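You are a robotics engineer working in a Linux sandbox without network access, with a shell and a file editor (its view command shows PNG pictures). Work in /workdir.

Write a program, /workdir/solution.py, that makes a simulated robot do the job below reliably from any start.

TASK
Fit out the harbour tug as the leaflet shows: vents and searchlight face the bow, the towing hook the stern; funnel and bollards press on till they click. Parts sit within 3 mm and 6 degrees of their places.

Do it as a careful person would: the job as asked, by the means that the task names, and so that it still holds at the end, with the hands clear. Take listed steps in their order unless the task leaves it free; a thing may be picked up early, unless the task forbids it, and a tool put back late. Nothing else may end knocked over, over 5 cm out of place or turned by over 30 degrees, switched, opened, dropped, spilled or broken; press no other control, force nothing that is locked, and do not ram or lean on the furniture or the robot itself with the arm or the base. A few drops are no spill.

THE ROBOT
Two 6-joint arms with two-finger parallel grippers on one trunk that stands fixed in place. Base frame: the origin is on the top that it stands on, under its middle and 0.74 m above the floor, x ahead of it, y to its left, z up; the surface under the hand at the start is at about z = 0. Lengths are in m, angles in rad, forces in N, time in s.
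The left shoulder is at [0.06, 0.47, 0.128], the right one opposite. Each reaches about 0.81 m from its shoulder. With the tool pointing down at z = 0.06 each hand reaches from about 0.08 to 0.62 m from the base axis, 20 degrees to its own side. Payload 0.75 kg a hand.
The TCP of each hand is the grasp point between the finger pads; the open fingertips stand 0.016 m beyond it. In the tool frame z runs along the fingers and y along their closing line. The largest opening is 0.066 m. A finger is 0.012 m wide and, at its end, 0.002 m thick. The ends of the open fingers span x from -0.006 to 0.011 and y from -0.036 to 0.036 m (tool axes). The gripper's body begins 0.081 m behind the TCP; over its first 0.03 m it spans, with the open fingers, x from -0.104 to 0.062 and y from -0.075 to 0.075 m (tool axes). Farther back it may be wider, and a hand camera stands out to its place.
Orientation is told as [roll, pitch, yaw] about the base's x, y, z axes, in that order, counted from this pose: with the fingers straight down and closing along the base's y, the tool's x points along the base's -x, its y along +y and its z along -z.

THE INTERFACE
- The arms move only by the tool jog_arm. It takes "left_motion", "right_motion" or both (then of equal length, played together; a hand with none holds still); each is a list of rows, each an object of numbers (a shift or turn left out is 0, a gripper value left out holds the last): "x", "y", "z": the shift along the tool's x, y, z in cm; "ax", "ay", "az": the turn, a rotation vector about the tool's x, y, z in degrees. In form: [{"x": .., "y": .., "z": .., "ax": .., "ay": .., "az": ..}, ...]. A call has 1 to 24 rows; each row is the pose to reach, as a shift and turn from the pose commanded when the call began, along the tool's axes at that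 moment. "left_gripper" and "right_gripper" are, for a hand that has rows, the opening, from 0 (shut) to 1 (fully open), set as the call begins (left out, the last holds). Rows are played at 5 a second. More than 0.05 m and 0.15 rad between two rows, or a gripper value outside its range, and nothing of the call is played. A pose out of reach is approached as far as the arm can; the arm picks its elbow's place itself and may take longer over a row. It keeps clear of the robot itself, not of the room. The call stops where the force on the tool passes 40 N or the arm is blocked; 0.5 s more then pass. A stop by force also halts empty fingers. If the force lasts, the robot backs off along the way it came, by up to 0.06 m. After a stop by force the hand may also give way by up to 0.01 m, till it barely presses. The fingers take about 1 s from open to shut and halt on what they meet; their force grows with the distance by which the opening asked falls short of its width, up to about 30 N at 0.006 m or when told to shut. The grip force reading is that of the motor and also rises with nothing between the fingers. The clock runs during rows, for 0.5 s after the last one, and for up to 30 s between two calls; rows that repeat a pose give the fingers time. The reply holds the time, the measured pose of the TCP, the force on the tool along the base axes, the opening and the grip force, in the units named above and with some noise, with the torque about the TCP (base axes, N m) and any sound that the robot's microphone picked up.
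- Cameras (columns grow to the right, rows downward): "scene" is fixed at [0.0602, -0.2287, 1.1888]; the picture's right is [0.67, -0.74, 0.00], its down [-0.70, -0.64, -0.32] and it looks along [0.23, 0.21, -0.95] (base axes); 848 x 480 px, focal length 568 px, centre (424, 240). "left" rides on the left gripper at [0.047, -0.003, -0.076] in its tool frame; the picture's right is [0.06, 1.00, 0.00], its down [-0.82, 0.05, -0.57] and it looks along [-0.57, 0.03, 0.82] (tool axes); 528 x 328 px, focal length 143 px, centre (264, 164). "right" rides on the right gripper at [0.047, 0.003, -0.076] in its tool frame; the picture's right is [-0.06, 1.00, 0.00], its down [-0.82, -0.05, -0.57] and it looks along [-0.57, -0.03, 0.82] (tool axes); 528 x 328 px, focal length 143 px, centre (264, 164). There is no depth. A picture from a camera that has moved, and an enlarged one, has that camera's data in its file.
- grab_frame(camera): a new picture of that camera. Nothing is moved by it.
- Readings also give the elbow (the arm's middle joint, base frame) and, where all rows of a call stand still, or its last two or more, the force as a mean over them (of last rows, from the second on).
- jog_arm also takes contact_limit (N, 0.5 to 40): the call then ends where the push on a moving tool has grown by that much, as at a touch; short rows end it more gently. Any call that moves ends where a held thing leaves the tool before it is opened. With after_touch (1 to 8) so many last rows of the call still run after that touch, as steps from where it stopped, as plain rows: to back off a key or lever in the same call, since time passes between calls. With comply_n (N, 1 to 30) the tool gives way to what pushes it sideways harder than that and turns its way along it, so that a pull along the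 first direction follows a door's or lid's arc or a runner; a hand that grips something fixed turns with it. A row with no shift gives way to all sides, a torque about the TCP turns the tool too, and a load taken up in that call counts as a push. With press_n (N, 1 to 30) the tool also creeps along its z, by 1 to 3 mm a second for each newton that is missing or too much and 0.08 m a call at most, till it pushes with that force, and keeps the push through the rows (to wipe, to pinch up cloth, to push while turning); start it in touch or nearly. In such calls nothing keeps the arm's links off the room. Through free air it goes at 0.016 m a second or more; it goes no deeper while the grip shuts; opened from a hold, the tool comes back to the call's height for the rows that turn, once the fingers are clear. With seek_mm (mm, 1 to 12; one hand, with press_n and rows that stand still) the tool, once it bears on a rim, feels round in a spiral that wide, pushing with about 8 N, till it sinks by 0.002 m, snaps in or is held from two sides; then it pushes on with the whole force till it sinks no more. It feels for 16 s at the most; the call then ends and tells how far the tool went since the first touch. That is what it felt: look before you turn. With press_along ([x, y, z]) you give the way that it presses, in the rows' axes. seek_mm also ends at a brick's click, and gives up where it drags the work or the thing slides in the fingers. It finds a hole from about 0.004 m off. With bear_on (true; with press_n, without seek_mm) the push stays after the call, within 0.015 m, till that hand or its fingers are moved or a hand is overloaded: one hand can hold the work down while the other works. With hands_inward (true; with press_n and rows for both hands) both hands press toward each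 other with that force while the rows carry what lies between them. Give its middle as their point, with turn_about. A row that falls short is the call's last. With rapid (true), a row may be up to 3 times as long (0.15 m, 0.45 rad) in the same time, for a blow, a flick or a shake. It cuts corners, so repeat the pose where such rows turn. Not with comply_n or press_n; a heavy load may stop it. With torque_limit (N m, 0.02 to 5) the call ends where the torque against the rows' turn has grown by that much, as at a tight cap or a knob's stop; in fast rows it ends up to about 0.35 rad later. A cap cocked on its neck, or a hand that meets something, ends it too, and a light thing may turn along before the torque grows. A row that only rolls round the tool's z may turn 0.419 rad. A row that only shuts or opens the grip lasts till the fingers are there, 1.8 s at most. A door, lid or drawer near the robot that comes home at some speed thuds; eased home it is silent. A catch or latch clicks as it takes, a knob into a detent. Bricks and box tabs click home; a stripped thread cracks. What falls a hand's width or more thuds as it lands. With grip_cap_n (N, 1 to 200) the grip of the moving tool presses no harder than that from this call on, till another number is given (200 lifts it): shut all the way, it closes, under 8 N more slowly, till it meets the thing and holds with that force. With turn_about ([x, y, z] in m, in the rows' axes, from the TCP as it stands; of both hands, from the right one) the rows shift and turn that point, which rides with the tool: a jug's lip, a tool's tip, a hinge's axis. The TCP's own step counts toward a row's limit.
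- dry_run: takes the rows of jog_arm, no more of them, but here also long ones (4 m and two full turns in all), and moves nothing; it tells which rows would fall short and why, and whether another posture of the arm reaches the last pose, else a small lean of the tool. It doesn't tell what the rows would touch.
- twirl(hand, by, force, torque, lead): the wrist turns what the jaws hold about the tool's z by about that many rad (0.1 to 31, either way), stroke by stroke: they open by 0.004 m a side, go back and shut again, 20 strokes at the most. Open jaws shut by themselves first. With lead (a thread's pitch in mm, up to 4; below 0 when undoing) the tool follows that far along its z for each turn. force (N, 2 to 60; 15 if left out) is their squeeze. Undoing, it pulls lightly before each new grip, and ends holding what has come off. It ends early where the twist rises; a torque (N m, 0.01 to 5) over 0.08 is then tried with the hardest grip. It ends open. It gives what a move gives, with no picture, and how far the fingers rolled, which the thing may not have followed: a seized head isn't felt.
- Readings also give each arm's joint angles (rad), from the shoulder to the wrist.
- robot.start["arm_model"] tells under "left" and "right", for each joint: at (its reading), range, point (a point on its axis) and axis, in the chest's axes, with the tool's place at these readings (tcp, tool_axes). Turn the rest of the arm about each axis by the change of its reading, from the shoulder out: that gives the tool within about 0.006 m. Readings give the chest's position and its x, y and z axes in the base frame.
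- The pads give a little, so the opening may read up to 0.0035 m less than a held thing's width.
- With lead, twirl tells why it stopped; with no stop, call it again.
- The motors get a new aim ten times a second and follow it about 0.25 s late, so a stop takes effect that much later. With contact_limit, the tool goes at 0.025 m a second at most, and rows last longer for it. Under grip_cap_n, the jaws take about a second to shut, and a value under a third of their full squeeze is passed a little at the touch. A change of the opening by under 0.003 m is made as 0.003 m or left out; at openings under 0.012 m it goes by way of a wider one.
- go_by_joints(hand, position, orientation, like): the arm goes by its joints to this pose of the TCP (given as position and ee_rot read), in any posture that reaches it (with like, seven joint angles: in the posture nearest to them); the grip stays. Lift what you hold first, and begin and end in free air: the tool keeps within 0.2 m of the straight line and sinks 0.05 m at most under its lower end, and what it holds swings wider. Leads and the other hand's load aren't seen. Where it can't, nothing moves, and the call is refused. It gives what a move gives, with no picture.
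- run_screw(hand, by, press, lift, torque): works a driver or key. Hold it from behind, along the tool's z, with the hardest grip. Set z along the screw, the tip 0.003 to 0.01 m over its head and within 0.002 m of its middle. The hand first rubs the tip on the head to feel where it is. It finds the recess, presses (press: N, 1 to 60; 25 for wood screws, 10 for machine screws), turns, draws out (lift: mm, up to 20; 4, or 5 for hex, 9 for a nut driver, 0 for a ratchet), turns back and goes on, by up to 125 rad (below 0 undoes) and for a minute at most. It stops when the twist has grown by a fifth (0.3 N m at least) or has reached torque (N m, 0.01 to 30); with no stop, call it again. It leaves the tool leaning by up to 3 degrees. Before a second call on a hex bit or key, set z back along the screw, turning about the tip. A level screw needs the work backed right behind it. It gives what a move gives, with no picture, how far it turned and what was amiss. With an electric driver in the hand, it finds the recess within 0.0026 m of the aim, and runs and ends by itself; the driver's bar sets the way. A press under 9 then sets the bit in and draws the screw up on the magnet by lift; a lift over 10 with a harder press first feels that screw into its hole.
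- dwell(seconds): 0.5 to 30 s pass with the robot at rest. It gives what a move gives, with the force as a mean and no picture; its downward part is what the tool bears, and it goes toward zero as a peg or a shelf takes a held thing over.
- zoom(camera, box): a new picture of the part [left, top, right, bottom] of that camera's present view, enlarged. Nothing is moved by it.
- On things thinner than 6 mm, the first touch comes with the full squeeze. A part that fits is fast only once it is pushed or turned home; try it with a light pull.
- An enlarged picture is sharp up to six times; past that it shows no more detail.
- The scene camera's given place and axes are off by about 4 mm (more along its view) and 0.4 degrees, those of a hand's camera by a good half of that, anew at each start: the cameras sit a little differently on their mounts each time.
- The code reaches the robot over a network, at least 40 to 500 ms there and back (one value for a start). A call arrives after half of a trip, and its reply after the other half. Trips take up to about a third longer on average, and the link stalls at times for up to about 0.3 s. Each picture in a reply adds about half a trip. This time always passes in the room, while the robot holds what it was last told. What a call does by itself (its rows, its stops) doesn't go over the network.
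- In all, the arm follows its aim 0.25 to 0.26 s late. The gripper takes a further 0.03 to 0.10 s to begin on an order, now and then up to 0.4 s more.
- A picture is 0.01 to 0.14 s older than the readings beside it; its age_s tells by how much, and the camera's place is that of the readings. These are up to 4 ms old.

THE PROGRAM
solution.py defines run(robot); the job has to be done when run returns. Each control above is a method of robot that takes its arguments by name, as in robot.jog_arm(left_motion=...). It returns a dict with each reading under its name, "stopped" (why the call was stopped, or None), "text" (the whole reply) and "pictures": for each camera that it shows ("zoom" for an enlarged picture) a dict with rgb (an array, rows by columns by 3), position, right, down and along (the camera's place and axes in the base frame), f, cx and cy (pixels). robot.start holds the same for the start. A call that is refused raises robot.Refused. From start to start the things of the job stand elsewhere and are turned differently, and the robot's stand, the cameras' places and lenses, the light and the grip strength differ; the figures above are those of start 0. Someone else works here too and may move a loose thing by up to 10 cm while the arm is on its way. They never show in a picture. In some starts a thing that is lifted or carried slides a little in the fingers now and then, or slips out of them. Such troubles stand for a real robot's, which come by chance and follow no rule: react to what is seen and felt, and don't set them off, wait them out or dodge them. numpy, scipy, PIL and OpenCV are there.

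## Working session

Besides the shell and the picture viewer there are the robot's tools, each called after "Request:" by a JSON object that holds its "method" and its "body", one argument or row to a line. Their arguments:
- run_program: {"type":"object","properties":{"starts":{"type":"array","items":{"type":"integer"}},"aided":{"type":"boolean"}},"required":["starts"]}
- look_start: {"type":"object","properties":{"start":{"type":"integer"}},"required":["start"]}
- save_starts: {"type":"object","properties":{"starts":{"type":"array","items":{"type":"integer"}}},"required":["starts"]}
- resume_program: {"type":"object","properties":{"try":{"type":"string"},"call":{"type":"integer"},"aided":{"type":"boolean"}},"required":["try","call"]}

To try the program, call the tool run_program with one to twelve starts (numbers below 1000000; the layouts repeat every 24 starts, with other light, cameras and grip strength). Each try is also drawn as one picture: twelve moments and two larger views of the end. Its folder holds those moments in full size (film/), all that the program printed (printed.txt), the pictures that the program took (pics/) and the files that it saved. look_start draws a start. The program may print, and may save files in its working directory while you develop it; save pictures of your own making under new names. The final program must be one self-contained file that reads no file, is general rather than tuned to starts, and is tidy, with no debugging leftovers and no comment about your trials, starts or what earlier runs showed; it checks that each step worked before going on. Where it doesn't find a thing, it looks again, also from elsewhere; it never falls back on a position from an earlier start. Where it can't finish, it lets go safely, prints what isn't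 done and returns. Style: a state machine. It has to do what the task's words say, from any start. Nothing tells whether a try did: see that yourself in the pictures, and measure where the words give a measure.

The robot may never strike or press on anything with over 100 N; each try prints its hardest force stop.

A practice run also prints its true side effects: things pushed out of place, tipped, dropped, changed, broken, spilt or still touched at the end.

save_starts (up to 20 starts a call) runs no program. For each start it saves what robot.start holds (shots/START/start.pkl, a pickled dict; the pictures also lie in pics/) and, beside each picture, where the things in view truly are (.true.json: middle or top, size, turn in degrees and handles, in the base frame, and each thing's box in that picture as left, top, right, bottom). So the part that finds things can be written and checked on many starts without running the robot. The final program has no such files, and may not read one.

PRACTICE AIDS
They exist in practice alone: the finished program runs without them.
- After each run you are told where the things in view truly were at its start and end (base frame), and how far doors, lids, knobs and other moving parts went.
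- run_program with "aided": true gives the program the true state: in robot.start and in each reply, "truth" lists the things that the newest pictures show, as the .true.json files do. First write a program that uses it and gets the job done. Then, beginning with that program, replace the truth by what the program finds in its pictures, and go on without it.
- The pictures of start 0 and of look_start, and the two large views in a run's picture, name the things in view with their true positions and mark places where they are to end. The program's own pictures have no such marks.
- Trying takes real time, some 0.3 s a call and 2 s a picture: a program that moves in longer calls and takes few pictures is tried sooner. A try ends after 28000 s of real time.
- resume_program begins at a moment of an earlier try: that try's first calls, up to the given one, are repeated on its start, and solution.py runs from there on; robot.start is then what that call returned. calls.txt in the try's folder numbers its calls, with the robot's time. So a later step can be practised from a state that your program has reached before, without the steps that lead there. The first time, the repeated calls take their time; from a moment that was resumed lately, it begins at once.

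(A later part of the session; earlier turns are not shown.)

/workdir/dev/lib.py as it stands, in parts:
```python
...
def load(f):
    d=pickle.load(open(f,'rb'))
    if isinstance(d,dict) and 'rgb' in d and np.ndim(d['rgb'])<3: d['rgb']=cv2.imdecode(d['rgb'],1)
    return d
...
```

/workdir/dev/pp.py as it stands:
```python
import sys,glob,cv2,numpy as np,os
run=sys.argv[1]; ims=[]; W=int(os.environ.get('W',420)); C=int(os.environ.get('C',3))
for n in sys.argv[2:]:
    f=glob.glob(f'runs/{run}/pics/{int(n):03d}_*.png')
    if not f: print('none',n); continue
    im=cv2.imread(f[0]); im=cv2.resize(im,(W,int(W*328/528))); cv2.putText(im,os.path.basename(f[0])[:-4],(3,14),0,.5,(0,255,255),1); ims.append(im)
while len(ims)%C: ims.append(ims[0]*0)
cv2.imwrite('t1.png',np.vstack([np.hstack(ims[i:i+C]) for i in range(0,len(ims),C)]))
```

Request:
{"method": "run_program", "body": {
  "starts": [2052,2053,2054,2055,2056,2057,2058,2059,2060,2061,2062,2063]
}}

```text
start 2052: the program ran to its end; ended at 1318 s after 903 calls; force stops 0; side effects: none; picture: runs/046_start2052/film.png
truly, at the start (base frame, m): ballast weight middle [0.15, -0.06, 0.011], turned 86.0 degrees; drive motor middle [0.472, -0.003, 0.014], turned 143.0 degrees; battery pack middle [0.415, -0.286, 0.013], turned 146.0 degrees; radio receiver middle [0.263, -0.214, 0.011], turned 18.0 degrees; engine casing middle [0.356, 0.339, 0.023], turned -25.0 degrees; cowl vent middle [0.184, 0.289, 0.021], turned -29.0 degrees; cowl vent middle [0.224, -0.023, 0.021], turned 135.0 degrees; deckhouse middle [0.509, -0.144, 0.025], turned -26.0 degrees; wheelhouse middle [0.25, -0.296, 0.02], turned 176.0 degrees; wheelhouse roof middle [0.423, -0.423, 0.01], turned 172.0 degrees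; tug searchlight middle [0.309, -0.249, 0.013], turned 8.0 degrees; mast middle [0.234, -0.096, 0.065], turned -9.0 degrees; anchor winch middle [0.111, -0.237, 0.015], turned -59.0 degrees; towing post middle [0.193, 0.226, 0.014], turned -131.0 degrees; lifeboat middle [0.291, 0.185, 0.013], turned -28.0 degrees; funnel middle [0.507, 0.178, 0.016], turned -147.0 degrees
truly, at the end (base frame, m): engine casing middle [0.37, 0.008, 0.087], turned -90.0 degrees; cowl vent middle [0.388, 0.031, 0.121], turned -90.0 degrees; cowl vent middle [0.352, 0.031, 0.121], turned -90.0 degrees; deckhouse middle [0.37, -0.093, 0.089], turned -90.0 degrees; wheelhouse middle [0.369, -0.109, 0.126], turned 90.0 degrees; wheelhouse roof middle [0.37, -0.109, 0.15], turned -90.0 degrees; tug searchlight middle [0.37, -0.109, 0.164], turned -90.0 degrees; mast middle [0.37, -0.16, 0.143], turned 90.0 degrees; anchor winch middle [0.37, -0.205, 0.093], turned 90.0 degrees; towing post middle [0.37, 0.075, 0.092], turned -90.0 degrees; lifeboat middle [0.37, 0.125, 0.091], turned 90.0 degrees; funnel middle [0.37, -0.012, 0.131], turned -166.0 degrees; deck bollard middle [0.33, -0.172, 0.089], turned 19.0 degrees; deck bollard middle [0.41, -0.172, 0.089], turned -131.0 degrees; deck bollard middle [0.407, 0.115, 0.089], turned 178.0 degrees; deck bollard middle [0.333, 0.115, 0.089], turned -151.0 degrees
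The tug is fitted out.

start 2053: the program ran to its end; ended at 909 s after 643 calls; force stops 0; side effects: none; picture: runs/046_start2053/film.png
truly, at the start (base frame, m): ballast weight middle [0.036, -0.264, 0.011], turned 150.0 degrees; drive motor middle [0.228, 0.075, 0.014], turned 138.0 degrees; battery pack middle [0.49, -0.204, 0.013], turned -177.0 degrees; radio receiver middle [0.273, -0.529, 0.011], turned 19.0 degrees; engine casing middle [0.125, 0.115, 0.023], turned 74.0 degrees; cowl vent middle [0.32, 0.263, 0.021], turned -172.0 degrees; cowl vent middle [0.171, -0.15, 0.021], turned 101.0 degrees; deckhouse middle [0.426, -0.503, 0.025], turned 112.0 degrees; wheelhouse middle [0.049, -0.166, 0.02], turned 93.0 degrees; wheelhouse roof middle [0.522, -0.285, 0.01], turned -169.0 degrees; tug searchlight middle [0.191, -0.215, 0.013], turned 15.0 degrees; mast middle [0.534, -0.407, 0.065], turned -162.0 degrees; anchor winch middle [0.178, -0.387, 0.015], turned -17.0 degrees; towing post middle [0.518, 0.095, 0.014], turned -146.0 degrees; lifeboat middle [0.478, 0.041, 0.013], turned -5.0 degrees; funnel middle [0.288, 0.008, 0.016], turned -101.0 degrees
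truly, at the end (base frame, m): ballast weight middle [0.37, -0.112, 0.075], turned 90.0 degrees; drive motor middle [0.37, -0.07, 0.078], turned -90.0 degrees; battery pack middle [0.37, -0.172, 0.077], turned -91.0 degrees; engine casing middle [0.37, -0.091, 0.087], turned -90.0 degrees; cowl vent middle [0.32, 0.263, 0.021], turned -172.0 degrees; cowl vent middle [0.171, -0.15, 0.021], turned 101.0 degrees; deckhouse middle [0.371, -0.192, 0.089], turned -90.0 degrees; wheelhouse middle [0.049, -0.166, 0.02], turned 93.0 degrees; wheelhouse roof middle [0.522, -0.285, 0.01], turned -169.0 degrees; tug searchlight middle [0.191, -0.215, 0.013], turned 15.0 degrees; mast middle [0.534, -0.407, 0.065], turned -162.0 degrees; anchor winch middle [0.178, -0.387, 0.015], turned -17.0 degrees; towing post middle [0.518, 0.095, 0.014], turned -146.0 degrees; lifeboat middle [0.478, 0.041, 0.013], turned -5.0 degrees; funnel middle [0.288, 0.008, 0.016], turned -101.0 degrees; deck bollard middle [0.333, 0.015, 0.089], turned 180.0 degrees
Not fitted: bollard, anchor winch, lifeboat, towing post, cowl vent, cowl vent, funnel, wheelhouse, wheelhouse roof, searchlight, mast

start 2054: the program ran to its end; ended at 1289 s after 928 calls; force stops 1, the hardest at 40 N; side effects: none; picture: runs/046_start2054/film.png
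truly, at the start (base frame, m): ballast weight middle [0.245, 0.342, 0.011], turned 33.0 degrees; drive motor middle [0.247, 0.157, 0.014], turned 3.0 degrees; battery pack middle [0.295, -0.201, 0.013], turned 86.0 degrees; radio receiver middle [0.15, -0.05, 0.011], turned 81.0 degrees; engine casing middle [0.121, 0.302, 0.023], turned 97.0 degrees; cowl vent middle [0.441, 0.233, 0.021], turned 131.0 degrees; cowl vent middle [0.15, 0.183, 0.021], turned 39.0 degrees; deckhouse middle [0.273, -0.337, 0.025], turned 89.0 degrees; wheelhouse middle [0.26, 0.057, 0.02], turned -132.0 degrees; wheelhouse roof middle [0.64, -0.238, 0.01], turned -129.0 degrees; tug searchlight middle [0.086, -0.081, 0.013], turned -22.0 degrees; mast middle [0.472, -0.3, 0.065], turned -97.0 degrees; anchor winch middle [0.0, -0.207, 0.015], turned -63.0 degrees; towing post middle [0.314, 0.249, 0.014], turned 126.0 degrees; lifeboat middle [0.484, 0.125, 0.013], turned 97.0 degrees; funnel middle [0.476, -0.121, 0.016], turned -165.0 degrees
truly, at the end (base frame, m): ballast weight middle [0.37, -0.012, 0.075], turned 90.0 degrees; drive motor middle [0.37, 0.03, 0.078], turned -90.0 degrees; engine casing middle [0.369, 0.008, 0.087], turned -90.0 degrees; cowl vent middle [0.352, 0.031, 0.121], turned -90.0 degrees; cowl vent middle [0.387, 0.031, 0.121], turned -90.0 degrees; deckhouse middle [0.37, -0.093, 0.089], turned -90.0 degrees; wheelhouse middle [0.37, -0.108, 0.126], turned -90.0 degrees; wheelhouse roof middle [0.37, -0.108, 0.15], turned -90.0 degrees; tug searchlight middle [0.371, -0.108, 0.164], turned -90.0 degrees; mast middle [0.37, -0.16, 0.143], turned -90.0 degrees; anchor winch middle [0.37, -0.205, 0.093], turned 90.0 degrees; towing post middle [0.37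, 0.074, 0.092], turned -90.0 degrees; lifeboat middle [0.37, 0.125, 0.091], turned -90.0 degrees; funnel middle [0.369, -0.012, 0.131], turned -139.0 degrees; deck bollard middle [0.41, -0.172, 0.089], turned -174.0 degrees; deck bollard middle [0.33, -0.172, 0.089], turned -52.0 degrees
In place, but not heard to click: funnel

start 2055: the program ran to its end; ended at 1016 s after 738 calls; force stops 0; side effects: none; picture: runs/046_start2055/film.png
truly, at the start (base frame, m): ballast weight middle [0.247, 0.3, 0.011], turned -18.0 degrees; drive motor middle [0.048, 0.079, 0.014], turned 48.0 degrees; battery pack middle [0.253, 0.201, 0.013], turned 167.0 degrees; radio receiver middle [0.255, -0.31, 0.011], turned 92.0 degrees; engine casing middle [0.451, 0.073, 0.023], turned 102.0 degrees; cowl vent middle [0.433, 0.21, 0.021], turned 167.0 degrees; cowl vent middle [0.18, 0.286, 0.021], turned 90.0 degrees; deckhouse middle [0.325, -0.278, 0.025], turned 82.0 degrees; wheelhouse middle [0.045, -0.247, 0.02], turned 7.0 degrees; wheelhouse roof middle [0.199, -0.214, 0.01], turned -113.0 degrees; tug searchlight middle [0.13, -0.215, 0.013], turned 177.0 degrees; mast middle [0.17, -0.315, 0.065], turned -129.0 degrees; anchor winch middle [0.379, -0.377, 0.015], turned -104.0 degrees; towing post middle [0.167, 0.245, 0.014], turned 111.0 degrees; lifeboat middle [0.443, 0.261, 0.013], turned -177.0 degrees; funnel middle [0.165, 0.045, 0.016], turned 63.0 degrees
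truly, at the end (base frame, m): ballast weight middle [0.32, 0.038, 0.075], turned 90.0 degrees; drive motor middle [0.32, 0.08, 0.078], turned 90.0 degrees; battery pack middle [0.32, -0.021, 0.077], turned 90.0 degrees; radio receiver middle [0.32, -0.064, 0.075], turned -90.0 degrees; engine casing middle [0.32, 0.058, 0.087], turned -90.0 degrees; cowl vent middle [0.337, 0.081, 0.121], turned -90.0 degrees; cowl vent middle [0.302, 0.081, 0.121], turned -90.0 degrees; deckhouse middle [0.32, -0.043, 0.089], turned -90.0 degrees; wheelhouse middle [0.32, -0.058, 0.126], turned 90.0 degrees; wheelhouse roof middle [0.32, -0.058, 0.15], turned -90.0 degrees; tug searchlight middle [0.32, -0.059, 0.164], turned -90.0 degrees; mast middle [0.32, -0.11, 0.143], turned 90.0 degrees; anchor winch middle [0.32, -0.155, 0.093], turned 90.0 degrees; towing post middle [0.32, 0.124, 0.092], turned -90.0 degrees; lifeboat middle [0.32, 0.175, 0.091], turned 90.0 degrees; funnel middle [0.32, 0.038, 0.131], turned -166.0 degrees
The tug is fitted out.

start 2056: the program ran to its end; ended at 1181 s after 854 calls; force stops 0; side effects: none; picture: runs/046_start2056/film.png
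truly, at the start (base frame, m): ballast weight middle [0.213, -0.066, 0.011], turned 11.0 degrees; drive motor middle [0.07, 0.15, 0.014], turned -20.0 degrees; battery pack middle [0.208, -0.202, 0.013], turned -18.0 degrees; radio receiver middle [0.208, 0.003, 0.011], turned 96.0 degrees; engine casing middle [0.335, 0.217, 0.023], turned -76.0 degrees; cowl vent middle [0.139, -0.132, 0.021], turned 123.0 degrees; cowl vent middle [0.459, 0.073, 0.021], turned -116.0 degrees; deckhouse middle [0.064, -0.225, 0.025], turned 154.0 degrees; wheelhouse middle [0.167, -0.287, 0.02], turned 126.0 degrees; wheelhouse roof middle [0.452, -0.144, 0.01], turned 15.0 degrees; tug searchlight middle [0.361, -0.392, 0.013], turned 49.0 degrees; mast middle [0.383, -0.328, 0.065], turned 67.0 degrees; anchor winch middle [0.093, -0.076, 0.015], turned -15.0 degrees; towing post middle [0.082, 0.031, 0.014], turned 9.0 degrees; lifeboat middle [0.204, 0.154, 0.013], turned -170.0 degrees; funnel middle [0.426, -0.054, 0.016], turned 117.0 degrees
truly, at the end (base frame, m): engine casing middle [0.32, 0.009, 0.087], turned -90.0 degrees; cowl vent middle [0.301, 0.033, 0.121], turned -91.0 degrees; cowl vent middle [0.337, 0.033, 0.121], turned -91.0 degrees; deckhouse middle [0.32, -0.093, 0.089], turned -90.0 degrees; wheelhouse middle [0.321, -0.108, 0.126], turned 90.0 degrees; wheelhouse roof middle [0.321, -0.108, 0.15], turned 90.0 degrees; tug searchlight middle [0.321, -0.108, 0.164], turned -90.0 degrees; mast middle [0.32, -0.16, 0.143], turned 91.0 degrees; anchor winch middle [0.32, -0.205, 0.093], turned -90.0 degrees; towing post middle [0.32, 0.074, 0.092], turned -90.0 degrees; lifeboat middle [0.32, 0.125, 0.091], turned 90.0 degrees; funnel middle [0.32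, -0.011, 0.131], turned -160.0 degrees; deck bollard middle [0.357, 0.115, 0.089], turned -176.0 degrees; deck bollard middle [0.283, 0.115, 0.089], turned -6.0 degrees; deck bollard middle [0.36, -0.172, 0.089], turned -44.0 degrees; deck bollard middle [0.28, -0.172, 0.089], turned -28.0 degrees
The tug is fitted out.

start 2057: the program ran to its end; ended at 1141 s after 890 calls; force stops 0; side effects: none; picture: runs/046_start2057/film.png
truly, at the start (base frame, m): ballast weight middle [0.194, -0.03, 0.011], turned -23.0 degrees; drive motor middle [0.1, 0.251, 0.014], turned -112.0 degrees; battery pack middle [0.451, -0.162, 0.013], turned -31.0 degrees; radio receiver middle [0.472, 0.028, 0.011], turned 78.0 degrees; engine casing middle [0.355, 0.265, 0.023], turned -74.0 degrees; cowl vent middle [0.408, 0.4, 0.021], turned 107.0 degrees; cowl vent middle [0.27, 0.264, 0.021], turned 155.0 degrees; deckhouse middle [0.462, -0.353, 0.025], turned -30.0 degrees; wheelhouse middle [0.158, -0.227, 0.02], turned 121.0 degrees; wheelhouse roof middle [0.141, -0.334, 0.01], turned 29.0 degrees; tug searchlight middle [0.448, -0.113, 0.013], turned 72.0 degrees; mast middle [0.249, -0.225, 0.065], turned 8.0 degrees; anchor winch middle [0.131, -0.132, 0.015], turned 171.0 degrees; towing post middle [0.477, -0.037, 0.014], turned 166.0 degrees; lifeboat middle [0.135, 0.336, 0.013], turned -154.0 degrees; funnel middle [0.438, 0.148, 0.016], turned -103.0 degrees
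truly, at the end (base frame, m): engine casing middle [0.321, 0.058, 0.087], turned -90.0 degrees; cowl vent middle [0.303, 0.082, 0.121], turned -90.0 degrees; cowl vent middle [0.338, 0.081, 0.121], turned -90.0 degrees; deckhouse middle [0.32, -0.043, 0.089], turned -90.0 degrees; wheelhouse middle [0.32, -0.059, 0.126], turned -90.0 degrees; wheelhouse roof middle [0.32, -0.059, 0.15], turned -90.0 degrees; tug searchlight middle [0.32, -0.059, 0.164], turned -90.0 degrees; mast middle [0.32, -0.11, 0.143], turned -92.0 degrees; anchor winch middle [0.32, -0.155, 0.093], turned 90.0 degrees; towing post middle [0.32, 0.124, 0.092], turned -90.0 degrees; lifeboat middle [0.32, 0.175, 0.091], turned -90.0 degrees; funnel middle [0.321, 0.038, 0.131], turned 40.0 degrees; deck bollard middle [0.357, 0.165, 0.089], turned -165.0 degrees; deck bollard middle [0.36, -0.122, 0.089], turned -86.0 degrees; deck bollard middle [0.28, -0.122, 0.089], turned 20.0 degrees; deck bollard middle [0.283, 0.165, 0.089], turned -8.0 degrees
The tug is fitted out.

start 2058: the program ran to its end; ended at 1323 s after 1191 calls; force stops 0; side effects: none; picture: runs/046_start2058/film.png
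truly, at the start (base frame, m): ballast weight middle [0.14, 0.196, 0.011], turned -38.0 degrees; drive motor middle [0.256, 0.298, 0.014], turned -126.0 degrees; battery pack middle [0.51, 0.081, 0.013], turned -62.0 degrees; radio receiver middle [0.258, -0.041, 0.011], turned 31.0 degrees; engine casing middle [0.355, 0.314, 0.023], turned -21.0 degrees; cowl vent middle [0.258, 0.021, 0.021], turned 70.0 degrees; cowl vent middle [0.241, 0.438, 0.021], turned 165.0 degrees; deckhouse middle [0.16, -0.121, 0.025], turned -15.0 degrees; wheelhouse middle [0.261, 0.146, 0.02], turned -179.0 degrees; wheelhouse roof middle [0.252, -0.268, 0.01], turned 75.0 degrees; tug searchlight middle [0.221, 0.012, 0.013], turned -75.0 degrees; mast middle [0.113, -0.202, 0.065], turned 23.0 degrees; anchor winch middle [0.28, -0.137, 0.015], turned 121.0 degrees; towing post middle [0.198, 0.35, 0.014], turned -72.0 degrees; lifeboat middle [0.057, 0.333, 0.013], turned 156.0 degrees; funnel middle [0.5, 0.31, 0.016], turned 128.0 degrees
truly, at the end (base frame, m): engine casing middle [0.37, 0.109, 0.087], turned -90.0 degrees; cowl vent middle [0.352, 0.132, 0.121], turned -90.0 degrees; cowl vent middle [0.388, 0.132, 0.121], turned -90.0 degrees; deckhouse middle [0.369, 0.007, 0.089], turned -90.0 degrees; wheelhouse middle [0.369, -0.009, 0.126], turned 90.0 degrees; wheelhouse roof middle [0.37, -0.009, 0.15], turned 90.0 degrees; tug searchlight middle [0.37, -0.01, 0.164], turned -90.0 degrees; mast middle [0.37, -0.06, 0.144], turned 91.0 degrees; anchor winch middle [0.37, -0.105, 0.093], turned 91.0 degrees; towing post middle [0.37, 0.174, 0.092], turned -90.0 degrees; lifeboat middle [0.37, 0.225, 0.091], turned -90.0 degrees; funnel middle [0.37, 0.089,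 0.131], turned 99.0 degrees; deck bollard middle [0.333, 0.215, 0.089], turned -18.0 degrees; deck bollard middle [0.33, -0.072, 0.089], turned 2.0 degrees; deck bollard middle [0.41, -0.072, 0.089], turned -43.0 degrees; deck bollard middle [0.407, 0.215, 0.089], turned -144.0 degrees
The tug is fitted out.

start 2059: the program ran to its end; ended at 1423 s after 867 calls; force stops 0; side effects: none; picture: runs/046_start2059/film.png
truly, at the start (base frame, m): ballast weight middle [0.391, 0.193, 0.011], turned 6.0 degrees; drive motor middle [0.158, -0.062, 0.014], turned 167.0 degrees; battery pack middle [0.196, -0.192, 0.013], turned 5.0 degrees; radio receiver middle [0.118, -0.139, 0.011], turned 135.0 degrees; engine casing middle [0.23, 0.36, 0.023], turned -165.0 degrees; cowl vent middle [0.225, 0.229, 0.021], turned -43.0 degrees; cowl vent middle [0.442, 0.264, 0.021], turned 156.0 degrees; deckhouse middle [0.36, -0.476, 0.025], turned 96.0 degrees; wheelhouse middle [0.276, -0.473, 0.02], turned 18.0 degrees; wheelhouse roof middle [0.256, -0.066, 0.01], turned 132.0 degrees; tug searchlight middle [0.209, 0.026, 0.013], turned -115.0 degrees; mast middle [0.255, -0.359, 0.065], turned -122.0 degrees; anchor winch middle [0.201, -0.287, 0.015], turned -88.0 degrees; towing post middle [0.186, 0.122, 0.014], turned -62.0 degrees; lifeboat middle [0.492, -0.009, 0.013], turned 20.0 degrees; funnel middle [0.372, 0.306, 0.016], turned 57.0 degrees
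truly, at the end (base frame, m): ballast weight middle [0.37, -0.012, 0.075], turned 90.0 degrees; battery pack middle [0.37, -0.071, 0.077], turned -90.0 degrees; radio receiver middle [0.37, -0.114, 0.075], turned -90.0 degrees; engine casing middle [0.37, 0.008, 0.087], turned -90.0 degrees; cowl vent middle [0.353, 0.031, 0.121], turned -90.0 degrees; cowl vent middle [0.388, 0.031, 0.121], turned -90.0 degrees; deckhouse middle [0.37, -0.092, 0.089], turned -90.0 degrees; wheelhouse middle [0.37, -0.109, 0.126], turned 90.0 degrees; wheelhouse roof middle [0.369, -0.109, 0.15], turned -90.0 degrees; tug searchlight middle [0.369, -0.109, 0.164], turned -90.0 degrees; mast middle [0.37, -0.16, 0.143], turned 89.0 degrees; anchor winch middle [0.37, -0.205, 0.093], turned -90.0 degrees; towing post middle [0.37, 0.074, 0.092], turned -90.0 degrees; lifeboat middle [0.37, 0.125, 0.091], turned -90.0 degrees; funnel middle [0.37, -0.012, 0.131], turned 156.0 degrees; deck bollard middle [0.33, -0.172, 0.089], turned -29.0 degrees
The tug is fitted out.

start 2060: the program ran to its end; ended at 1207 s after 826 calls; force stops 0; side effects: none; picture: runs/046_start2060/film.png
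truly, at the start (base frame, m): ballast weight middle [0.216, -0.062, 0.011], turned -172.0 degrees; drive motor middle [0.512, 0.156, 0.014], turned 160.0 degrees; battery pack middle [0.301, -0.152, 0.013], turned -3.0 degrees; radio receiver middle [0.256, 0.123, 0.011], turned 127.0 degrees; engine casing middle [0.388, 0.439, 0.023], turned 82.0 degrees; cowl vent middle [0.332, 0.264, 0.021], turned -149.0 degrees; cowl vent middle [0.085, 0.008, 0.021], turned -108.0 degrees; deckhouse middle [0.542, -0.308, 0.025], turned -46.0 degrees; wheelhouse middle [0.197, -0.334, 0.02], turned -142.0 degrees; wheelhouse roof middle [0.26, 0.029, 0.01], turned 105.0 degrees; tug searchlight middle [0.518, -0.197, 0.013], turned 23.0 degrees; mast middle [0.413, -0.33, 0.065], turned -73.0 degrees; anchor winch middle [0.03, -0.125, 0.015], turned -81.0 degrees; towing post middle [0.235, 0.441, 0.014], turned 10.0 degrees; lifeboat middle [0.557, 0.279, 0.013], turned -133.0 degrees; funnel middle [0.267, 0.225, 0.016], turned 8.0 degrees
truly, at the end (base frame, m): ballast weight middle [0.37, 0.088, 0.075], turned -90.0 degrees; radio receiver middle [0.37, -0.013, 0.075], turned 90.0 degrees; engine casing middle [0.37, 0.108, 0.087], turned -90.0 degrees; cowl vent middle [0.352, 0.131, 0.121], turned -90.0 degrees; cowl vent middle [0.388, 0.131, 0.121], turned -90.0 degrees; deckhouse middle [0.37, 0.007, 0.089], turned -90.0 degrees; wheelhouse middle [0.37, -0.009, 0.126], turned 90.0 degrees; wheelhouse roof middle [0.37, -0.008, 0.15], turned 90.0 degrees; tug searchlight middle [0.371, -0.009, 0.164], turned -91.0 degrees; mast middle [0.37, -0.06, 0.143], turned -90.0 degrees; anchor winch middle [0.37, -0.105, 0.093], turned -90.0 degrees; towing post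 middle [0.37, 0.174, 0.092], turned -91.0 degrees; lifeboat middle [0.37, 0.225, 0.091], turned -90.0 degrees; funnel middle [0.37, 0.088, 0.131], turned -174.0 degrees; deck bollard middle [0.41, -0.072, 0.089], turned -40.0 degrees; deck bollard middle [0.407, 0.215, 0.089], turned 166.0 degrees
The tug is fitted out.

start 2061: the program ran to its end; ended at 1165 s after 846 calls; force stops 0; side effects: none; picture: runs/046_start2061/film.png
truly, at the start (base frame, m): ballast weight middle [0.181, 0.107, 0.011], turned 39.0 degrees; drive motor middle [0.466, 0.267, 0.014], turned 175.0 degrees; battery pack middle [0.506, -0.098, 0.013], turned -120.0 degrees; radio receiver middle [0.227, -0.015, 0.011], turned 16.0 degrees; engine casing middle [0.332, 0.342, 0.023], turned -40.0 degrees; cowl vent middle [0.054, 0.23, 0.021], turned -136.0 degrees; cowl vent middle [0.223, 0.354, 0.021], turned -167.0 degrees; deckhouse middle [0.058, -0.254, 0.025], turned -179.0 degrees; wheelhouse middle [0.271, -0.125, 0.02], turned -80.0 degrees; wheelhouse roof middle [0.538, -0.252, 0.01], turned -162.0 degrees; tug searchlight middle [0.269, -0.26, 0.013], turned -74.0 degrees; mast middle [0.527, 0.078, 0.065], turned -34.0 degrees; anchor winch middle [0.36, -0.29, 0.015], turned 27.0 degrees; towing post middle [0.131, 0.191, 0.014], turned -139.0 degrees; lifeboat middle [0.558, 0.382, 0.013], turned 33.0 degrees; funnel middle [0.275, 0.1, 0.016], turned -94.0 degrees
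truly, at the end (base frame, m): engine casing middle [0.37, 0.108, 0.087], turned -90.0 degrees; cowl vent middle [0.388, 0.131, 0.121], turned -90.0 degrees; cowl vent middle [0.352, 0.131, 0.121], turned -90.0 degrees; deckhouse middle [0.369, 0.007, 0.089], turned -90.0 degrees; wheelhouse middle [0.369, -0.009, 0.126], turned -90.0 degrees; wheelhouse roof middle [0.37, -0.009, 0.15], turned -90.0 degrees; tug searchlight middle [0.37, -0.009, 0.164], turned -90.0 degrees; mast middle [0.37, -0.06, 0.143], turned -90.0 degrees; anchor winch middle [0.37, -0.105, 0.093], turned -90.0 degrees; towing post middle [0.37, 0.174, 0.092], turned -90.0 degrees; lifeboat middle [0.37, 0.225, 0.091], turned -90.0 degrees; funnel middle [0.37, 0.088, 0.131], turned 162.0 degrees; deck bollard middle [0.407, 0.215, 0.089], turned -157.0 degrees; deck bollard middle [0.41, -0.072, 0.089], turned -156.0 degrees; deck bollard middle [0.333, 0.215, 0.089], turned -49.0 degrees; deck bollard middle [0.33, -0.072, 0.089], turned -27.0 degrees
The tug is fitted out.

start 2062: the program ran to its end; ended at 1278 s after 786 calls; force stops 0; side effects: none; picture: runs/046_start2062/film.png
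truly, at the start (base frame, m): ballast weight middle [0.342, 0.27, 0.011], turned 122.0 degrees; drive motor middle [0.273, -0.01, 0.014], turned 177.0 degrees; battery pack middle [0.092, -0.245, 0.013], turned 52.0 degrees; radio receiver middle [0.205, -0.154, 0.011], turned 60.0 degrees; engine casing middle [0.349, 0.41, 0.023], turned 98.0 degrees; cowl vent middle [0.282, 0.287, 0.021], turned 173.0 degrees; cowl vent middle [0.293, 0.107, 0.021], turned -68.0 degrees; deckhouse middle [0.594, -0.337, 0.025], turned 15.0 degrees; wheelhouse middle [0.189, -0.094, 0.02], turned 83.0 degrees; wheelhouse roof middle [0.353, -0.314, 0.01], turned 84.0 degrees; tug searchlight middle [0.05, -0.303, 0.013], turned -167.0 degrees; mast middle [0.467, -0.171, 0.065], turned -13.0 degrees; anchor winch middle [0.332, -0.245, 0.015], turned -122.0 degrees; towing post middle [0.204, 0.154, 0.014], turned -82.0 degrees; lifeboat middle [0.472, 0.3, 0.013], turned 79.0 degrees; funnel middle [0.475, 0.156, 0.016], turned 67.0 degrees
truly, at the end (base frame, m): ballast weight middle [0.37, 0.038, 0.075], turned -90.0 degrees; drive motor middle [0.37, 0.08, 0.078], turned -90.0 degrees; battery pack middle [0.37, -0.021, 0.077], turned -90.0 degrees; radio receiver middle [0.37, -0.063, 0.075], turned 90.0 degrees; engine casing middle [0.37, 0.059, 0.087], turned -90.0 degrees; cowl vent middle [0.388, 0.082, 0.121], turned -90.0 degrees; cowl vent middle [0.352, 0.082, 0.121], turned -90.0 degrees; deckhouse middle [0.37, -0.042, 0.089], turned -90.0 degrees; wheelhouse middle [0.371, -0.058, 0.126], turned -90.0 degrees; wheelhouse roof middle [0.37, -0.059, 0.15], turned -90.0 degrees; tug searchlight middle [0.37, -0.059, 0.164], turned -90.0 degrees; mast middle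 [0.37, -0.11, 0.143], turned 90.0 degrees; anchor winch middle [0.37, -0.155, 0.093], turned -90.0 degrees; towing post middle [0.37, 0.124, 0.092], turned -90.0 degrees; lifeboat middle [0.37, 0.175, 0.091], turned -90.0 degrees; funnel middle [0.37, 0.039, 0.131], turned -140.0 degrees
The tug is fitted out.

start 2063: the program ran to its end; ended at 1107 s after 924 calls; force stops 0; side effects: none; picture: runs/046_start2063/film.png
truly, at the start (base frame, m): ballast weight middle [0.396, 0.364, 0.011], turned 72.0 degrees; drive motor middle [0.203, 0.385, 0.014], turned 116.0 degrees; battery pack middle [0.368, -0.314, 0.013], turned 116.0 degrees; radio receiver middle [0.236, 0.139, 0.011], turned 42.0 degrees; engine casing middle [0.308, 0.493, 0.023], turned -174.0 degrees; cowl vent middle [0.147, 0.195, 0.021], turned 139.0 degrees; cowl vent middle [0.28, 0.095, 0.021], turned -63.0 degrees; deckhouse middle [0.563, -0.254, 0.025], turned -176.0 degrees; wheelhouse middle [0.169, -0.131, 0.02], turned -32.0 degrees; wheelhouse roof middle [0.491, -0.01, 0.01], turned 97.0 degrees; tug searchlight middle [0.229, -0.14, 0.013], turned 63.0 degrees; mast middle [0.472, -0.157, 0.065], turned -146.0 degrees; anchor winch middle [0.333, -0.261, 0.015], turned -121.0 degrees; lifeboat middle [0.457, 0.166, 0.013], turned -74.0 degrees; funnel middle [0.164, 0.104, 0.016], turned 1.0 degrees; deck bollard middle [0.263, 0.224, 0.008], turned -117.0 degrees
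truly, at the end (base frame, m): ballast weight middle [0.37, 0.138, 0.075], turned 90.0 degrees; engine casing middle [0.369, 0.159, 0.087], turned -90.0 degrees; cowl vent middle [0.387, 0.182, 0.121], turned -90.0 degrees; cowl vent middle [0.351, 0.182, 0.121], turned -90.0 degrees; deckhouse middle [0.369, 0.057, 0.089], turned -90.0 degrees; wheelhouse middle [0.369, 0.041, 0.126], turned 90.0 degrees; wheelhouse roof middle [0.37, 0.04, 0.15], turned 90.0 degrees; tug searchlight middle [0.37, 0.04, 0.164], turned -90.0 degrees; mast middle [0.37, -0.01, 0.143], turned -90.0 degrees; anchor winch middle [0.37, -0.055, 0.093], turned -90.0 degrees; towing post middle [0.37, 0.224, 0.092], turned -90.0 degrees; lifeboat middle [0.37, 0.275, 0.091], turned 90.0 degrees; funnel middle [0.369, 0.139, 0.131], turned -159.0 degrees; deck bollard middle [0.41, -0.022, 0.089], turned -151.0 degrees; deck bollard middle [0.407, 0.265, 0.089], turned -168.0 degrees; deck bollard middle [0.333, 0.265, 0.089], turned 163.0 degrees
The tug is fitted out.
```

```bash
cd /workdir
for d in runs/046_*; do echo -n "${d##*start}:[$(grep dwell $d/calls.txt | awk '{printf "%s@%s ",$1,$2}')] "; done; echo; r=046_start2053; awk '$2>560' runs/$r/calls.txt | awk '{printf "%s%s", (NR%20==1?" |"$1"@"int($2)" ":""), substr($4,1,1)}' | fold -w 220; ls runs/$r/pics | grep png | sort -n | tail -75 | tr '\n' ' ' | sed 's/_zoom.png//g;s/.png//g'
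```

```text
2052:[180@224.8 ] 2053:[] 2054:[] 2055:[] 2056:[] 2057:[252@329.1 433@569.6 ] 2058:[] 2059:[] 2060:[] 2061:[129@162.8 ] 2062:[] 2063:[] 
 |475@564 jjzjjjjjjjjzzjjzjjjj |495@600 jjjzzjjjjjjjzjjjjjjj |515@635 zzjjjjzjjjjjzzjzjjjj |535@656 jjjjzzjjzjjjjjjjjzzj |555@692 jjjjjjzjjjjjjjjzzjjj |575@724 jjzjjjzzjzjjjjjjjjzz |595@755 jgzjgzjgzjgzjgzjgzjg |615@816 
zjgzjgzjgzjgzjgzjgzj |635@885 gzjgzjgzj429 434 444 445 454 463 464 469 474 475 478 498 499 502 517 518 521 530 531 535 543 544 553 561 562 567 573 574 576 586 587 590 599 600 609 618 619 625 630 631 633 642 643 645_right 646 648_right 649 652_right 653 655_right 656 658_right 659 661_right 662 665_right 666 668_right 669 671_right 672 674_right 675 677_right 678 681_right 682 684_right 685 687_right 688 690_right 691 693_right 694 
```

```bash
cd /workdir && W=320 C=4 python3 dev/pp.py 046_start2053 642 645 646 648 649 652 653 656; cat runs/046_start2053/pics/646_zoom.json; ls -d runs/0*_start{5,29,53,1013,1037,1061,2029} 2>/dev/null | tr '\n' ' '; grep -h "found bollard" runs/0{30_start1013,31_start1037,34_start1061}/log.txt 2>/dev/null | cut -c1-80
```

```text
{"position": [0.5276, -0.1517, 0.1617], "right": [0.6913, -0.4368, -0.5756], "down": [-0.2315, -0.8884, 0.3963], "along": [-0.6844, -0.1407, -0.7153], "f": 625.4, "cx": 269.7, "cy": 450.6, "age_s": 0.022}runs/010_start5 runs/011_start5 runs/012_start5 runs/014_start5 runs/016_start5 runs/024_start5 runs/025_start29 runs/029_start53 runs/031_start1037 runs/037_start2029   43.5    #18 found bollard [216.  83.   7.] up-0.0 sh1.00 False
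  43.5    #18 found bollard [172.  88.   7.] up-0.0 sh1.00 False
  43.5    #21 found bollard [122.  64.   7.] up-0.0 sh1.00 False
  43.5    #21 found bollard [172.  88.   7.] up0.0 sh1.00 False
  43.5    #21 found bollard [57. 81.  7.] up-0.0 sh0.97 False
  43.5    #22 found bollard [172.  88.   7.] up0.0 sh1.00 False
  43.5    #22 found bollard [216.  83.   7.] up-0.0 sh1.00 False
  43.5    #25 found bollard [122.  64.   7.] up0.0 sh1.00 False
  43.5    #25 found bollard [57. 81.  7.] up-0.0 sh1.00 False
  43.5    #26 found bollard [122.  64.   7.] up-0.0 sh1.00 False
  43.5    #26 found bollard [172.  88.   7.] up-0.0 sh1.00 False
  43.5    #26 found bollard [57. 81.  7.] up0.0 sh1.00 False
  85.8    #45 found bollard [217.  84.   7.] up-0.0 sh0.96 True
  85.8    #46 found bollard [172.  89.   9.] up-0.0 sh1.00 True
  85.8    #46 found bollard [121.  64.   8.] up-0.0 sh1.00 True
  85.8    #48 found bollard [56. 81. 10.] up0.0 sh1.00 True
```

View /workdir/t1.png

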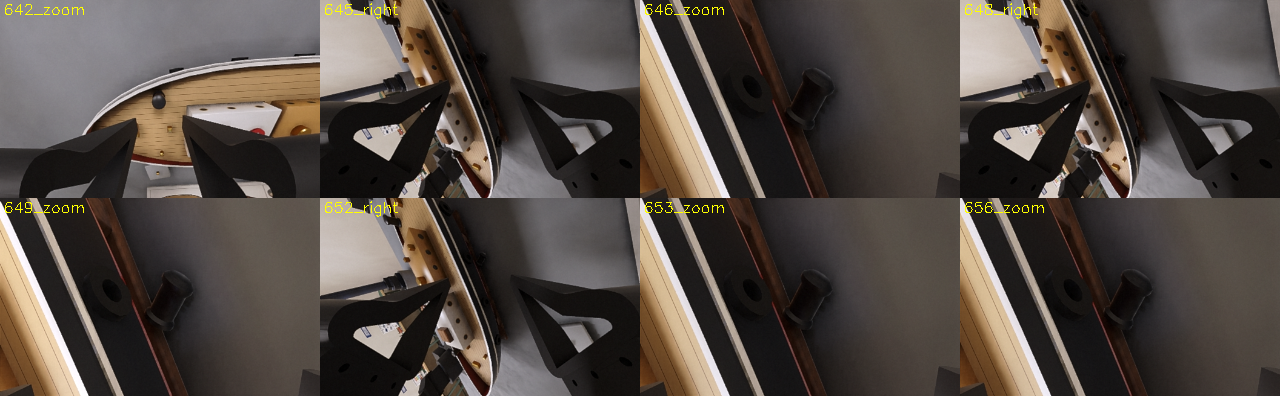

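```bash
cd /workdir && for d in runs/0{28,29,30,31,34,35}_start*; do s=${d##*start}; if [ $((s%24)) -eq 13 ]; then echo $d; grep -h "approach @.* bollard\|shove\|grasp False" $d/log.txt | cut -c1-110; fi; done; cat > dev/camlist.py <<'E'
import sys,glob,json,numpy as np,os
for f in sorted(glob.glob(f'runs/{sys.argv[1]}/pics/*.json'),key=lambda f:int(os.path.basename(f).split('_')[0])):
    d=json.load(open(f)); p=np.array(d['position'])
    if p[2]>.8: continue
    v=np.array(d['along'])+np.array(d['right'])*(264-d['cx'])/d['f']+np.array(d['down'])*(164-d['cy'])/d['f']; g=p-v*(p[2]-.007)/v[2]
    if np.hypot(g[0]-float(sys.argv[2]),g[1]-float(sys.argv[3]))<float(sys.argv[4]) and d['f']>300: print(os.path.basename(f)[:3],(g[:2]*1e3).round().astype(int).tolist(),end='; ')
E
python3 dev/camlist.py 046_start2053 .48 -.1 .07
```

```text
runs/029_start61
 374.3 approach @317 bollard left w12 [0d o14 c0.2 sk0|0d o14 c0.0] stage [205.   0.   6.]
 407.3 approach @335 bollard left w12 [52d o14 c3.4 sk0|38d o15 c1.6] seat [110. 100.   7.]
 517.3 approach @402 bollard right w12 [8d o14 c0.1 sk0|8d o14 c0.2] stage [ 236. -160.    8.]
 552.0 approach @421 bollard left w12 [37d o15 c2.1 sk0|53d o15 c3.6] seat [190.  60.   7.]
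 614.2 approach @462 bollard right w12 [30d o15 c1.9 sk0|30d o15 c1.6] stage [ 402. -358.    7.]
 645.4 approach @483 bollard right w12 [7d o14 c0.4 sk0|8d o14 c0.2] stage [ 321. -362.    7.]
 676.7 approach @500 bollard right w12 [45d o14 c2.8 sk0|45d o10 c3.0] seat [ 230. -300.    7.]
 765.0 approach @557 bollard left w12 [51d o12 c14.0 sk21|38d o15 c1.3] stage [455. -32.   7.]
 800.3 approach @578 bollard right w12 [0d o14 c0.0 sk0|0d o14 c0.1] seat [190.  40.  11.]
runs/031_start1021
 269.0 approach @273 bollard left w12 [47d o13 c16.6 sk28|38d o14 c1.3] stage [456. -27.   7.]
 316.3 EVENT    grasp False lifeboat w 0.0 of 25.3
 402.3 approach @332 bollard left w12 [50d o12 c13.3 sk21|38d o15 c1.3] stage [454. -30.   8.]
 549.1 approach @437 bollard left w12 [0d o14 c0.0 sk0|0d o14 c0.2] seat [ 31. 194.  10.]
 593.7 approach @473 bollard left w12 [0d o14 c0.1 sk0|0d o14 c0.0] stage [203.   1.   7.]
 623.9 approach @491 bollard left w12 [52d o14 c3.4 sk0|38d o15 c1.6] seat [150. 140.   7.]
 703.1 approach @549 bollard right w12 [0d o14 c1.6 sk0|0d o14 c0.0] stage [ 235. -157.    4.]
 737.5 approach @570 bollard right w12 [37d o15 c2.1 sk0|52d o6 c4.0] seat [170. -40.   7.]
 777.9 approach @603 bollard right w12 [30d o15 c1.5 sk0|30d o15 c1.6] stage [ 403. -358.    8.]
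 808.5 approach @623 bollard right w12 [37d o15 c2.1 sk0|53d o10 c4.6] seat [170. -40.   7.]
308 [456, -37]; 320 [438, -106]; 339 [431, -104]; 359 [439, -110]; 363 [427, -106]; 646 [426, -105]; 649 [427, -103]; 653 [428, -104]; 656 [427, -104]; 659 [427, -104]; 662 [427, -104]; 666 [427, -105]; 669 [427, -104]; 672 [427, -105]; 675 [427, -104]; 678 [427, -104]; 682 [427, -104]; 685 [427, -105]; 688 [428, -103]; 691 [427, -105]; 694 [427, -104]; 
```

```bash
cd /workdir && ls runs/046_start2053/pics | grep png | sort -n | awk -F_ '$1>=296 && $1<=366' | tr '\n' ' ' | sed 's/_zoom.png//g;s/.png//g'; L=$(ls runs/046_start2053/pics | grep png | sort -n | awk -F_ '$1>=308 && $1<=345{print $1}' | head -8); W=320 C=4 python3 dev/pp.py 046_start2053 $L
```

```text
297 298 299 300 301 303 308 315_right 316 317 318 319 320 323_scene 324 325 326 327 328 329 330 331 332 334_right 335 336 337 338 339 340 344_left 345 346 347 348 349 354_right 355 356 357 358 359 362_right 363 
```

View /workdir/t1.png

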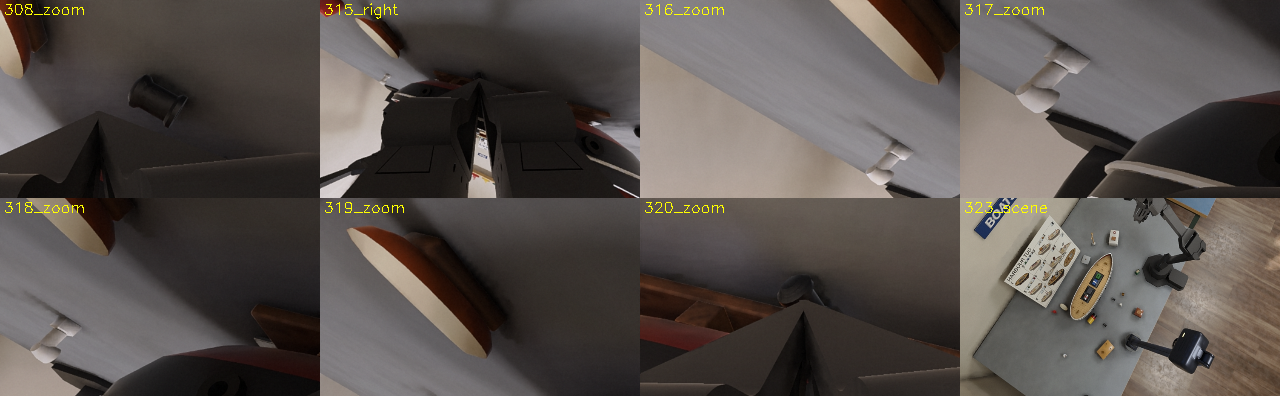

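```bash
cd /workdir && grep -n "^def \|^class " src/j_plan.py | tr '\n' ' '; sed -n '/^def fetch/,$p' src/j_plan.py
```

```text
15:def strain(arm, tools): 30:def tightness(room): 34:def girth(model, T): 42:class Access: 50:class Stance: 188:class Move: 198:def by_cost(arms, stances, most): 205:def best_move(arms, thing, source, target, limit=np.inf): 219:def workable(arms, stance, count): 231:def least_cost(arms, stance): 235:def source_of(arms, room, thing): 241:def free_places(site, thing, keep_clear): 258:def stages(site, thing, rest, stances, keep_clear): 275:def move_by_stages(site, thing, source, target, limit=np.inf, keep_clear=()): 293:def move_aside(site, thing, source, keep_clear=()): 303:def plan(site, kind): 323:def fetch(site, thing, keep_clear=()): 331:def make_room(site, thing): 348:def forestall(site, thing): 361:def place_for_load(site, arm, width): 378:def way_back(site, move): 385:def pointing(tips, leans): 393:def rough_cost(room, arm, tools, opening=0.0): 402:def way_to_press(site, thing): 415:class Shove: 422:def slides_along(site, thing, room, way): 434:def behind(stance, arm, way): 446:def swung(tools, slide, share): 452:def shove_aside(site, thing): def fetch(site, thing, keep_clear=()):
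    """A move that takes a part to where it will be easy to fit from."""
    slot = site.slots_for(thing.kind)[-1]
    source = source_of(list(site.rig.arms.values()), Room(site.solids([thing])), thing)
    target = Stance(Room(site.solids([thing], slot)), thing.kind, site.place_of(slot), True)
    return move_by_stages(site, thing, source, target, np.inf, keep_clear)[0] or move_aside(site, thing, source, keep_clear)


def make_room(site, thing):
    """A move that takes away a loose part which keeps the hand from another, if that helps much."""
    arms, others = list(site.rig.arms.values()), [other for other in site.loose() if other is not thing]
    alone = source_of(arms, Room(site.solids(site.loose())), thing)
    now = least_cost(arms, source_of(arms, Room(site.solids([thing])), thing))
    for cost, arm, family in workable(arms, alone, 4):
        take = alone.family_access(arm, family)
        tools = frames(take.tool[:3, 3] + np.linspace(0 * UP, take.empty, 6), take.tool[:3, :3])
        rooms = [Room(other.model.placed(other.pose)).for_hand(tools, take.opening, floor=False).min() for other in others]
        swept_out = [(solid, tool) for tool in tools[::5] for solid in HAND_BODY + finger_solids(take.opening)]
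        for k in np.argsort(rooms) if cost < now - STAGING_COST else ():
            move = rooms[k] < 5 * MM and fetch(site, others[k], swept_out)
            if move and move.take.cost < now:
                return move
    return None


def forestall(site, thing):
    """A move that is needed now because the parts fitted meanwhile would keep the hand from a part, or None."""
    arms, slot = list(site.rig.arms.values()), site.slots_for(thing.kind)[-1]
    gone = [other for other in site.loose() if site.slots_for(other.kind)[-1].step < slot.step] + [thing]
    later = least_cost(arms, source_of(arms, Room(site.solids(gone, slot)), thing))
    if later < EASY_COST + 1:
        return None
    now = least_cost(arms, source_of(arms, Room(site.solids([thing])), thing))
    alone = least_cost(arms, source_of(arms, Room(site.solids(site.loose())), thing))
    move = alone < later - STAGING_COST and (make_room(site, thing) or now < later - 1 and fetch(site, thing))
    return move or later > HARD_COST and (fetch(site, thing) or shove_aside(site, thing)) or None


def place_for_load(site, arm, width):
    """A stance on the open table, and its access, in which the part can be left that an arm holds; or None."""
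    thing, room = arm.load, Room(site.solids())
    places, hanging = free_places(site, thing, ()), frame(axes=DOWNWARD) @ thing.grip
    lowest = min(apply(hanging, thing.model.points)[:, 2].min(), -(FINGERTIP + 2) * MM)
    for rest in sorted(thing.kind.rests, key=lambda rest: -rest[2, 2]) + [shifted(hanging, -lowest * UP)]:
        poses = np.array([frame(place, turn) @ rest for _, place in places for turn in spin(2, np.arange(12) * np.pi / 6)])
        strains = strain(arm, poses[:, None] @ thing.kind.equals @ inverse(thing.grip)).min(1)
        costs = strains + np.repeat([cost for cost, _ in places], 12)
        for k in np.argsort(costs)[:min(8, (strains < 2 * EASY_COST).sum())]:
            stance = Stance(room, thing.kind, poses[k])
            access = stance.access_with(arm, thing.grip, width)
            if access:
                return stance, access
    return None


def way_back(site, move):
    """A stance, and its access, in which a held part goes back to where it was taken from."""
    take, grip = move.take, move.thing.grip
    return (Stance(Room(site.solids()), move.thing.kind, take.tool @ grip),
            Access(take.arm, take.tool, grip, take.opening, take.empty, take.loaded, take.cost))


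def pointing(tips, leans):
    """Tool poses that bring the shut fingertips to a point, in many turns at each of some leans."""
    twists = spin(2, np.arange(12) * np.pi / 6)
    axes = np.concatenate([rot_z(turn) @ rot_y(lean) @ rot_z(-turn) @ twists @ DOWNWARD for lean in leans
                           for turn in np.linspace(0, 2 * np.pi, max(int(90 * lean ** 2), 12) if lean else 1, endpoint=False)])
    return frames(tips - axes @ TIPS, axes)


def rough_cost(room, arm, tools, opening=0.0):
    """Roughly what it costs to hold the empty hand at each of some tool poses."""
    costs = strain(arm, tools)
    near = np.isfinite(costs)
    rooms = room.roughly_for_hand(tools[near], np.full(near.sum(), opening))
    costs[near] += np.where(rooms > LEAST_ROOM, tightness(rooms), np.inf)
    return costs


def way_to_press(site, thing):
    """The best access for shut fingers to the top of a part that stands in its seat, or None."""
    top = apply(thing.pose, thing.kind.crown)
    tools, stance, found = pointing(top, (0, 0.12, 0.25)), Stance(Room(site.solids([thing])), thing.kind, thing.pose), []
    for arm in site.rig.arms.values():
        costs = rough_cost(stance.room, arm, tools) + np.linalg.norm(top - arm.chain.base[:3, 3]) * 4
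        for k in np.argsort(costs)[:min(6, np.isfinite(costs).sum())]:
            room, empty = stance.way_empty(arm, shifted(tools[k], 6 * MM * UP), 0.0)
            if empty is not None:
                found.append(Access(arm, tools[k], None, 0.0, empty, None, costs[k] + tightness(room)))
    return min(found, key=lambda access: access.cost, default=None)


class Shove:
    """A slide of a part along the table by shut fingers, which go through some poses from where their access ends."""

    def __init__(self, thing, take, tools):
        self.thing, self.take, self.arm, self.tools = thing, take, take.arm, tools


def slides_along(site, thing, room, way):
    """The slides one way for which a part has room, each with what it costs a hand to come down on where it ends."""
    least = min(room.for_load(thing.pose[None], thing.model, floor=False)[0] - MM, 3 * MM)
    slides = np.outer(np.arange(1, 11) * 0.01, way)
    free = room.for_load(frames(thing.pose[:3, 3] + slides, thing.pose[:3, :3]), thing.model, floor=False) > least
    for slide in slides[np.cumprod(free & on_table(thing.middle() + 1.5 * slides)) > 0][3::3]:
        tools = pointing((thing.middle() + slide) * [1, 1, 0] + 0.008 * UP, (0, 0.3, 0.6))
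        costs = np.min([rough_cost(room, arm, tools, 0.05) for arm in site.rig.arms.values()], 0)
        if costs.min() < np.inf:
            yield slide, -3 * np.log(np.exp(-costs / EASY_COST).mean())


def behind(stance, arm, way):
    """The cheapest tool poses, and their costs, from which shut fingertips can shove a part one way."""
    points = apply(stance.pose, stance.kind.model.points)
    low = points[points[:, 2] < 0.028] * [1, 1, 0]
    rear = low.mean(0) + ((low - low.mean(0)) @ way).min() * way + 6 * MM * UP
    tools = np.concatenate([pointing(rear - space * way, SHOVE_LEANS) for space in (8 * MM, 14 * MM)])
    costs = rough_cost(stance.room, arm, tools) - 1.5 * tools[:, :3, 2] @ way
    some = np.argsort(costs)[:min(200, np.isfinite(costs).sum())]
    some = some[stance.own_room(tools[some], 0.0) > 2 * MM] if len(some) else some
    return tools[some], costs[some]


def swung(tools, slide, share):
    """Tool poses after their fingertips have made a slide, a share of it by a turn about the wrist."""
    axes = Rotation.from_rotvec(share * np.cross(tools[:, :3, 2], slide) / HAND).as_matrix() @ tools[:, :3, :3]
    return frames(tools[:, :3, 3] + slide + (tools[:, :3, :3] - axes) @ TIPS, axes)


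def shove_aside(site, thing):
    """A shove that takes a part to where it should be easier to get hold of, or None."""
    room, found = Room(site.solids([thing])), []
    stance = Stance(room, thing.kind, thing.pose)
    for way, arm in itertools.product(spin(2, np.arange(24) * np.pi / 12)[:, :, 0], site.rig.arms.values()):
        tools, costs = behind(stance, arm, way)
        for (slide, cost), share in itertools.product(slides_along(site, thing, room, way) if len(tools) else (), (0, 0.6, 1.2)):
            paths = np.stack([swung(tools, part, share) for part in np.linspace(0, slide + 8 * MM * way, 5)], 1)
            totals = cost + costs + rough_cost(room, arm, paths[:, 1:]).max(1) + share
            found += [(totals[k], arm, paths[k], slide) for k in np.argsort(totals)[:9:4] if totals[k] < np.inf]
    for cost, arm, path, slide in sorted(found, key=lambda entry: entry[0])[:80]:
        if room.for_hand(path, 0.0).min() > LEAST_ROOM:
            back = shifted(path[-1], -4 * MM * unit(slide))
            first = stance.way_empty(arm, path[0], 0.0)[1]
            last = Stance(room, thing.kind, shifted(thing.pose, slide + 4 * MM * unit(slide))).way_empty(arm, back, 0.0)[1]
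            if first is not None and last is not None:
                return Shove(thing, Access(arm, path[0], None, 0.0, first, None, cost), [path[-1], back, shifted(back, last)])
    return None
```

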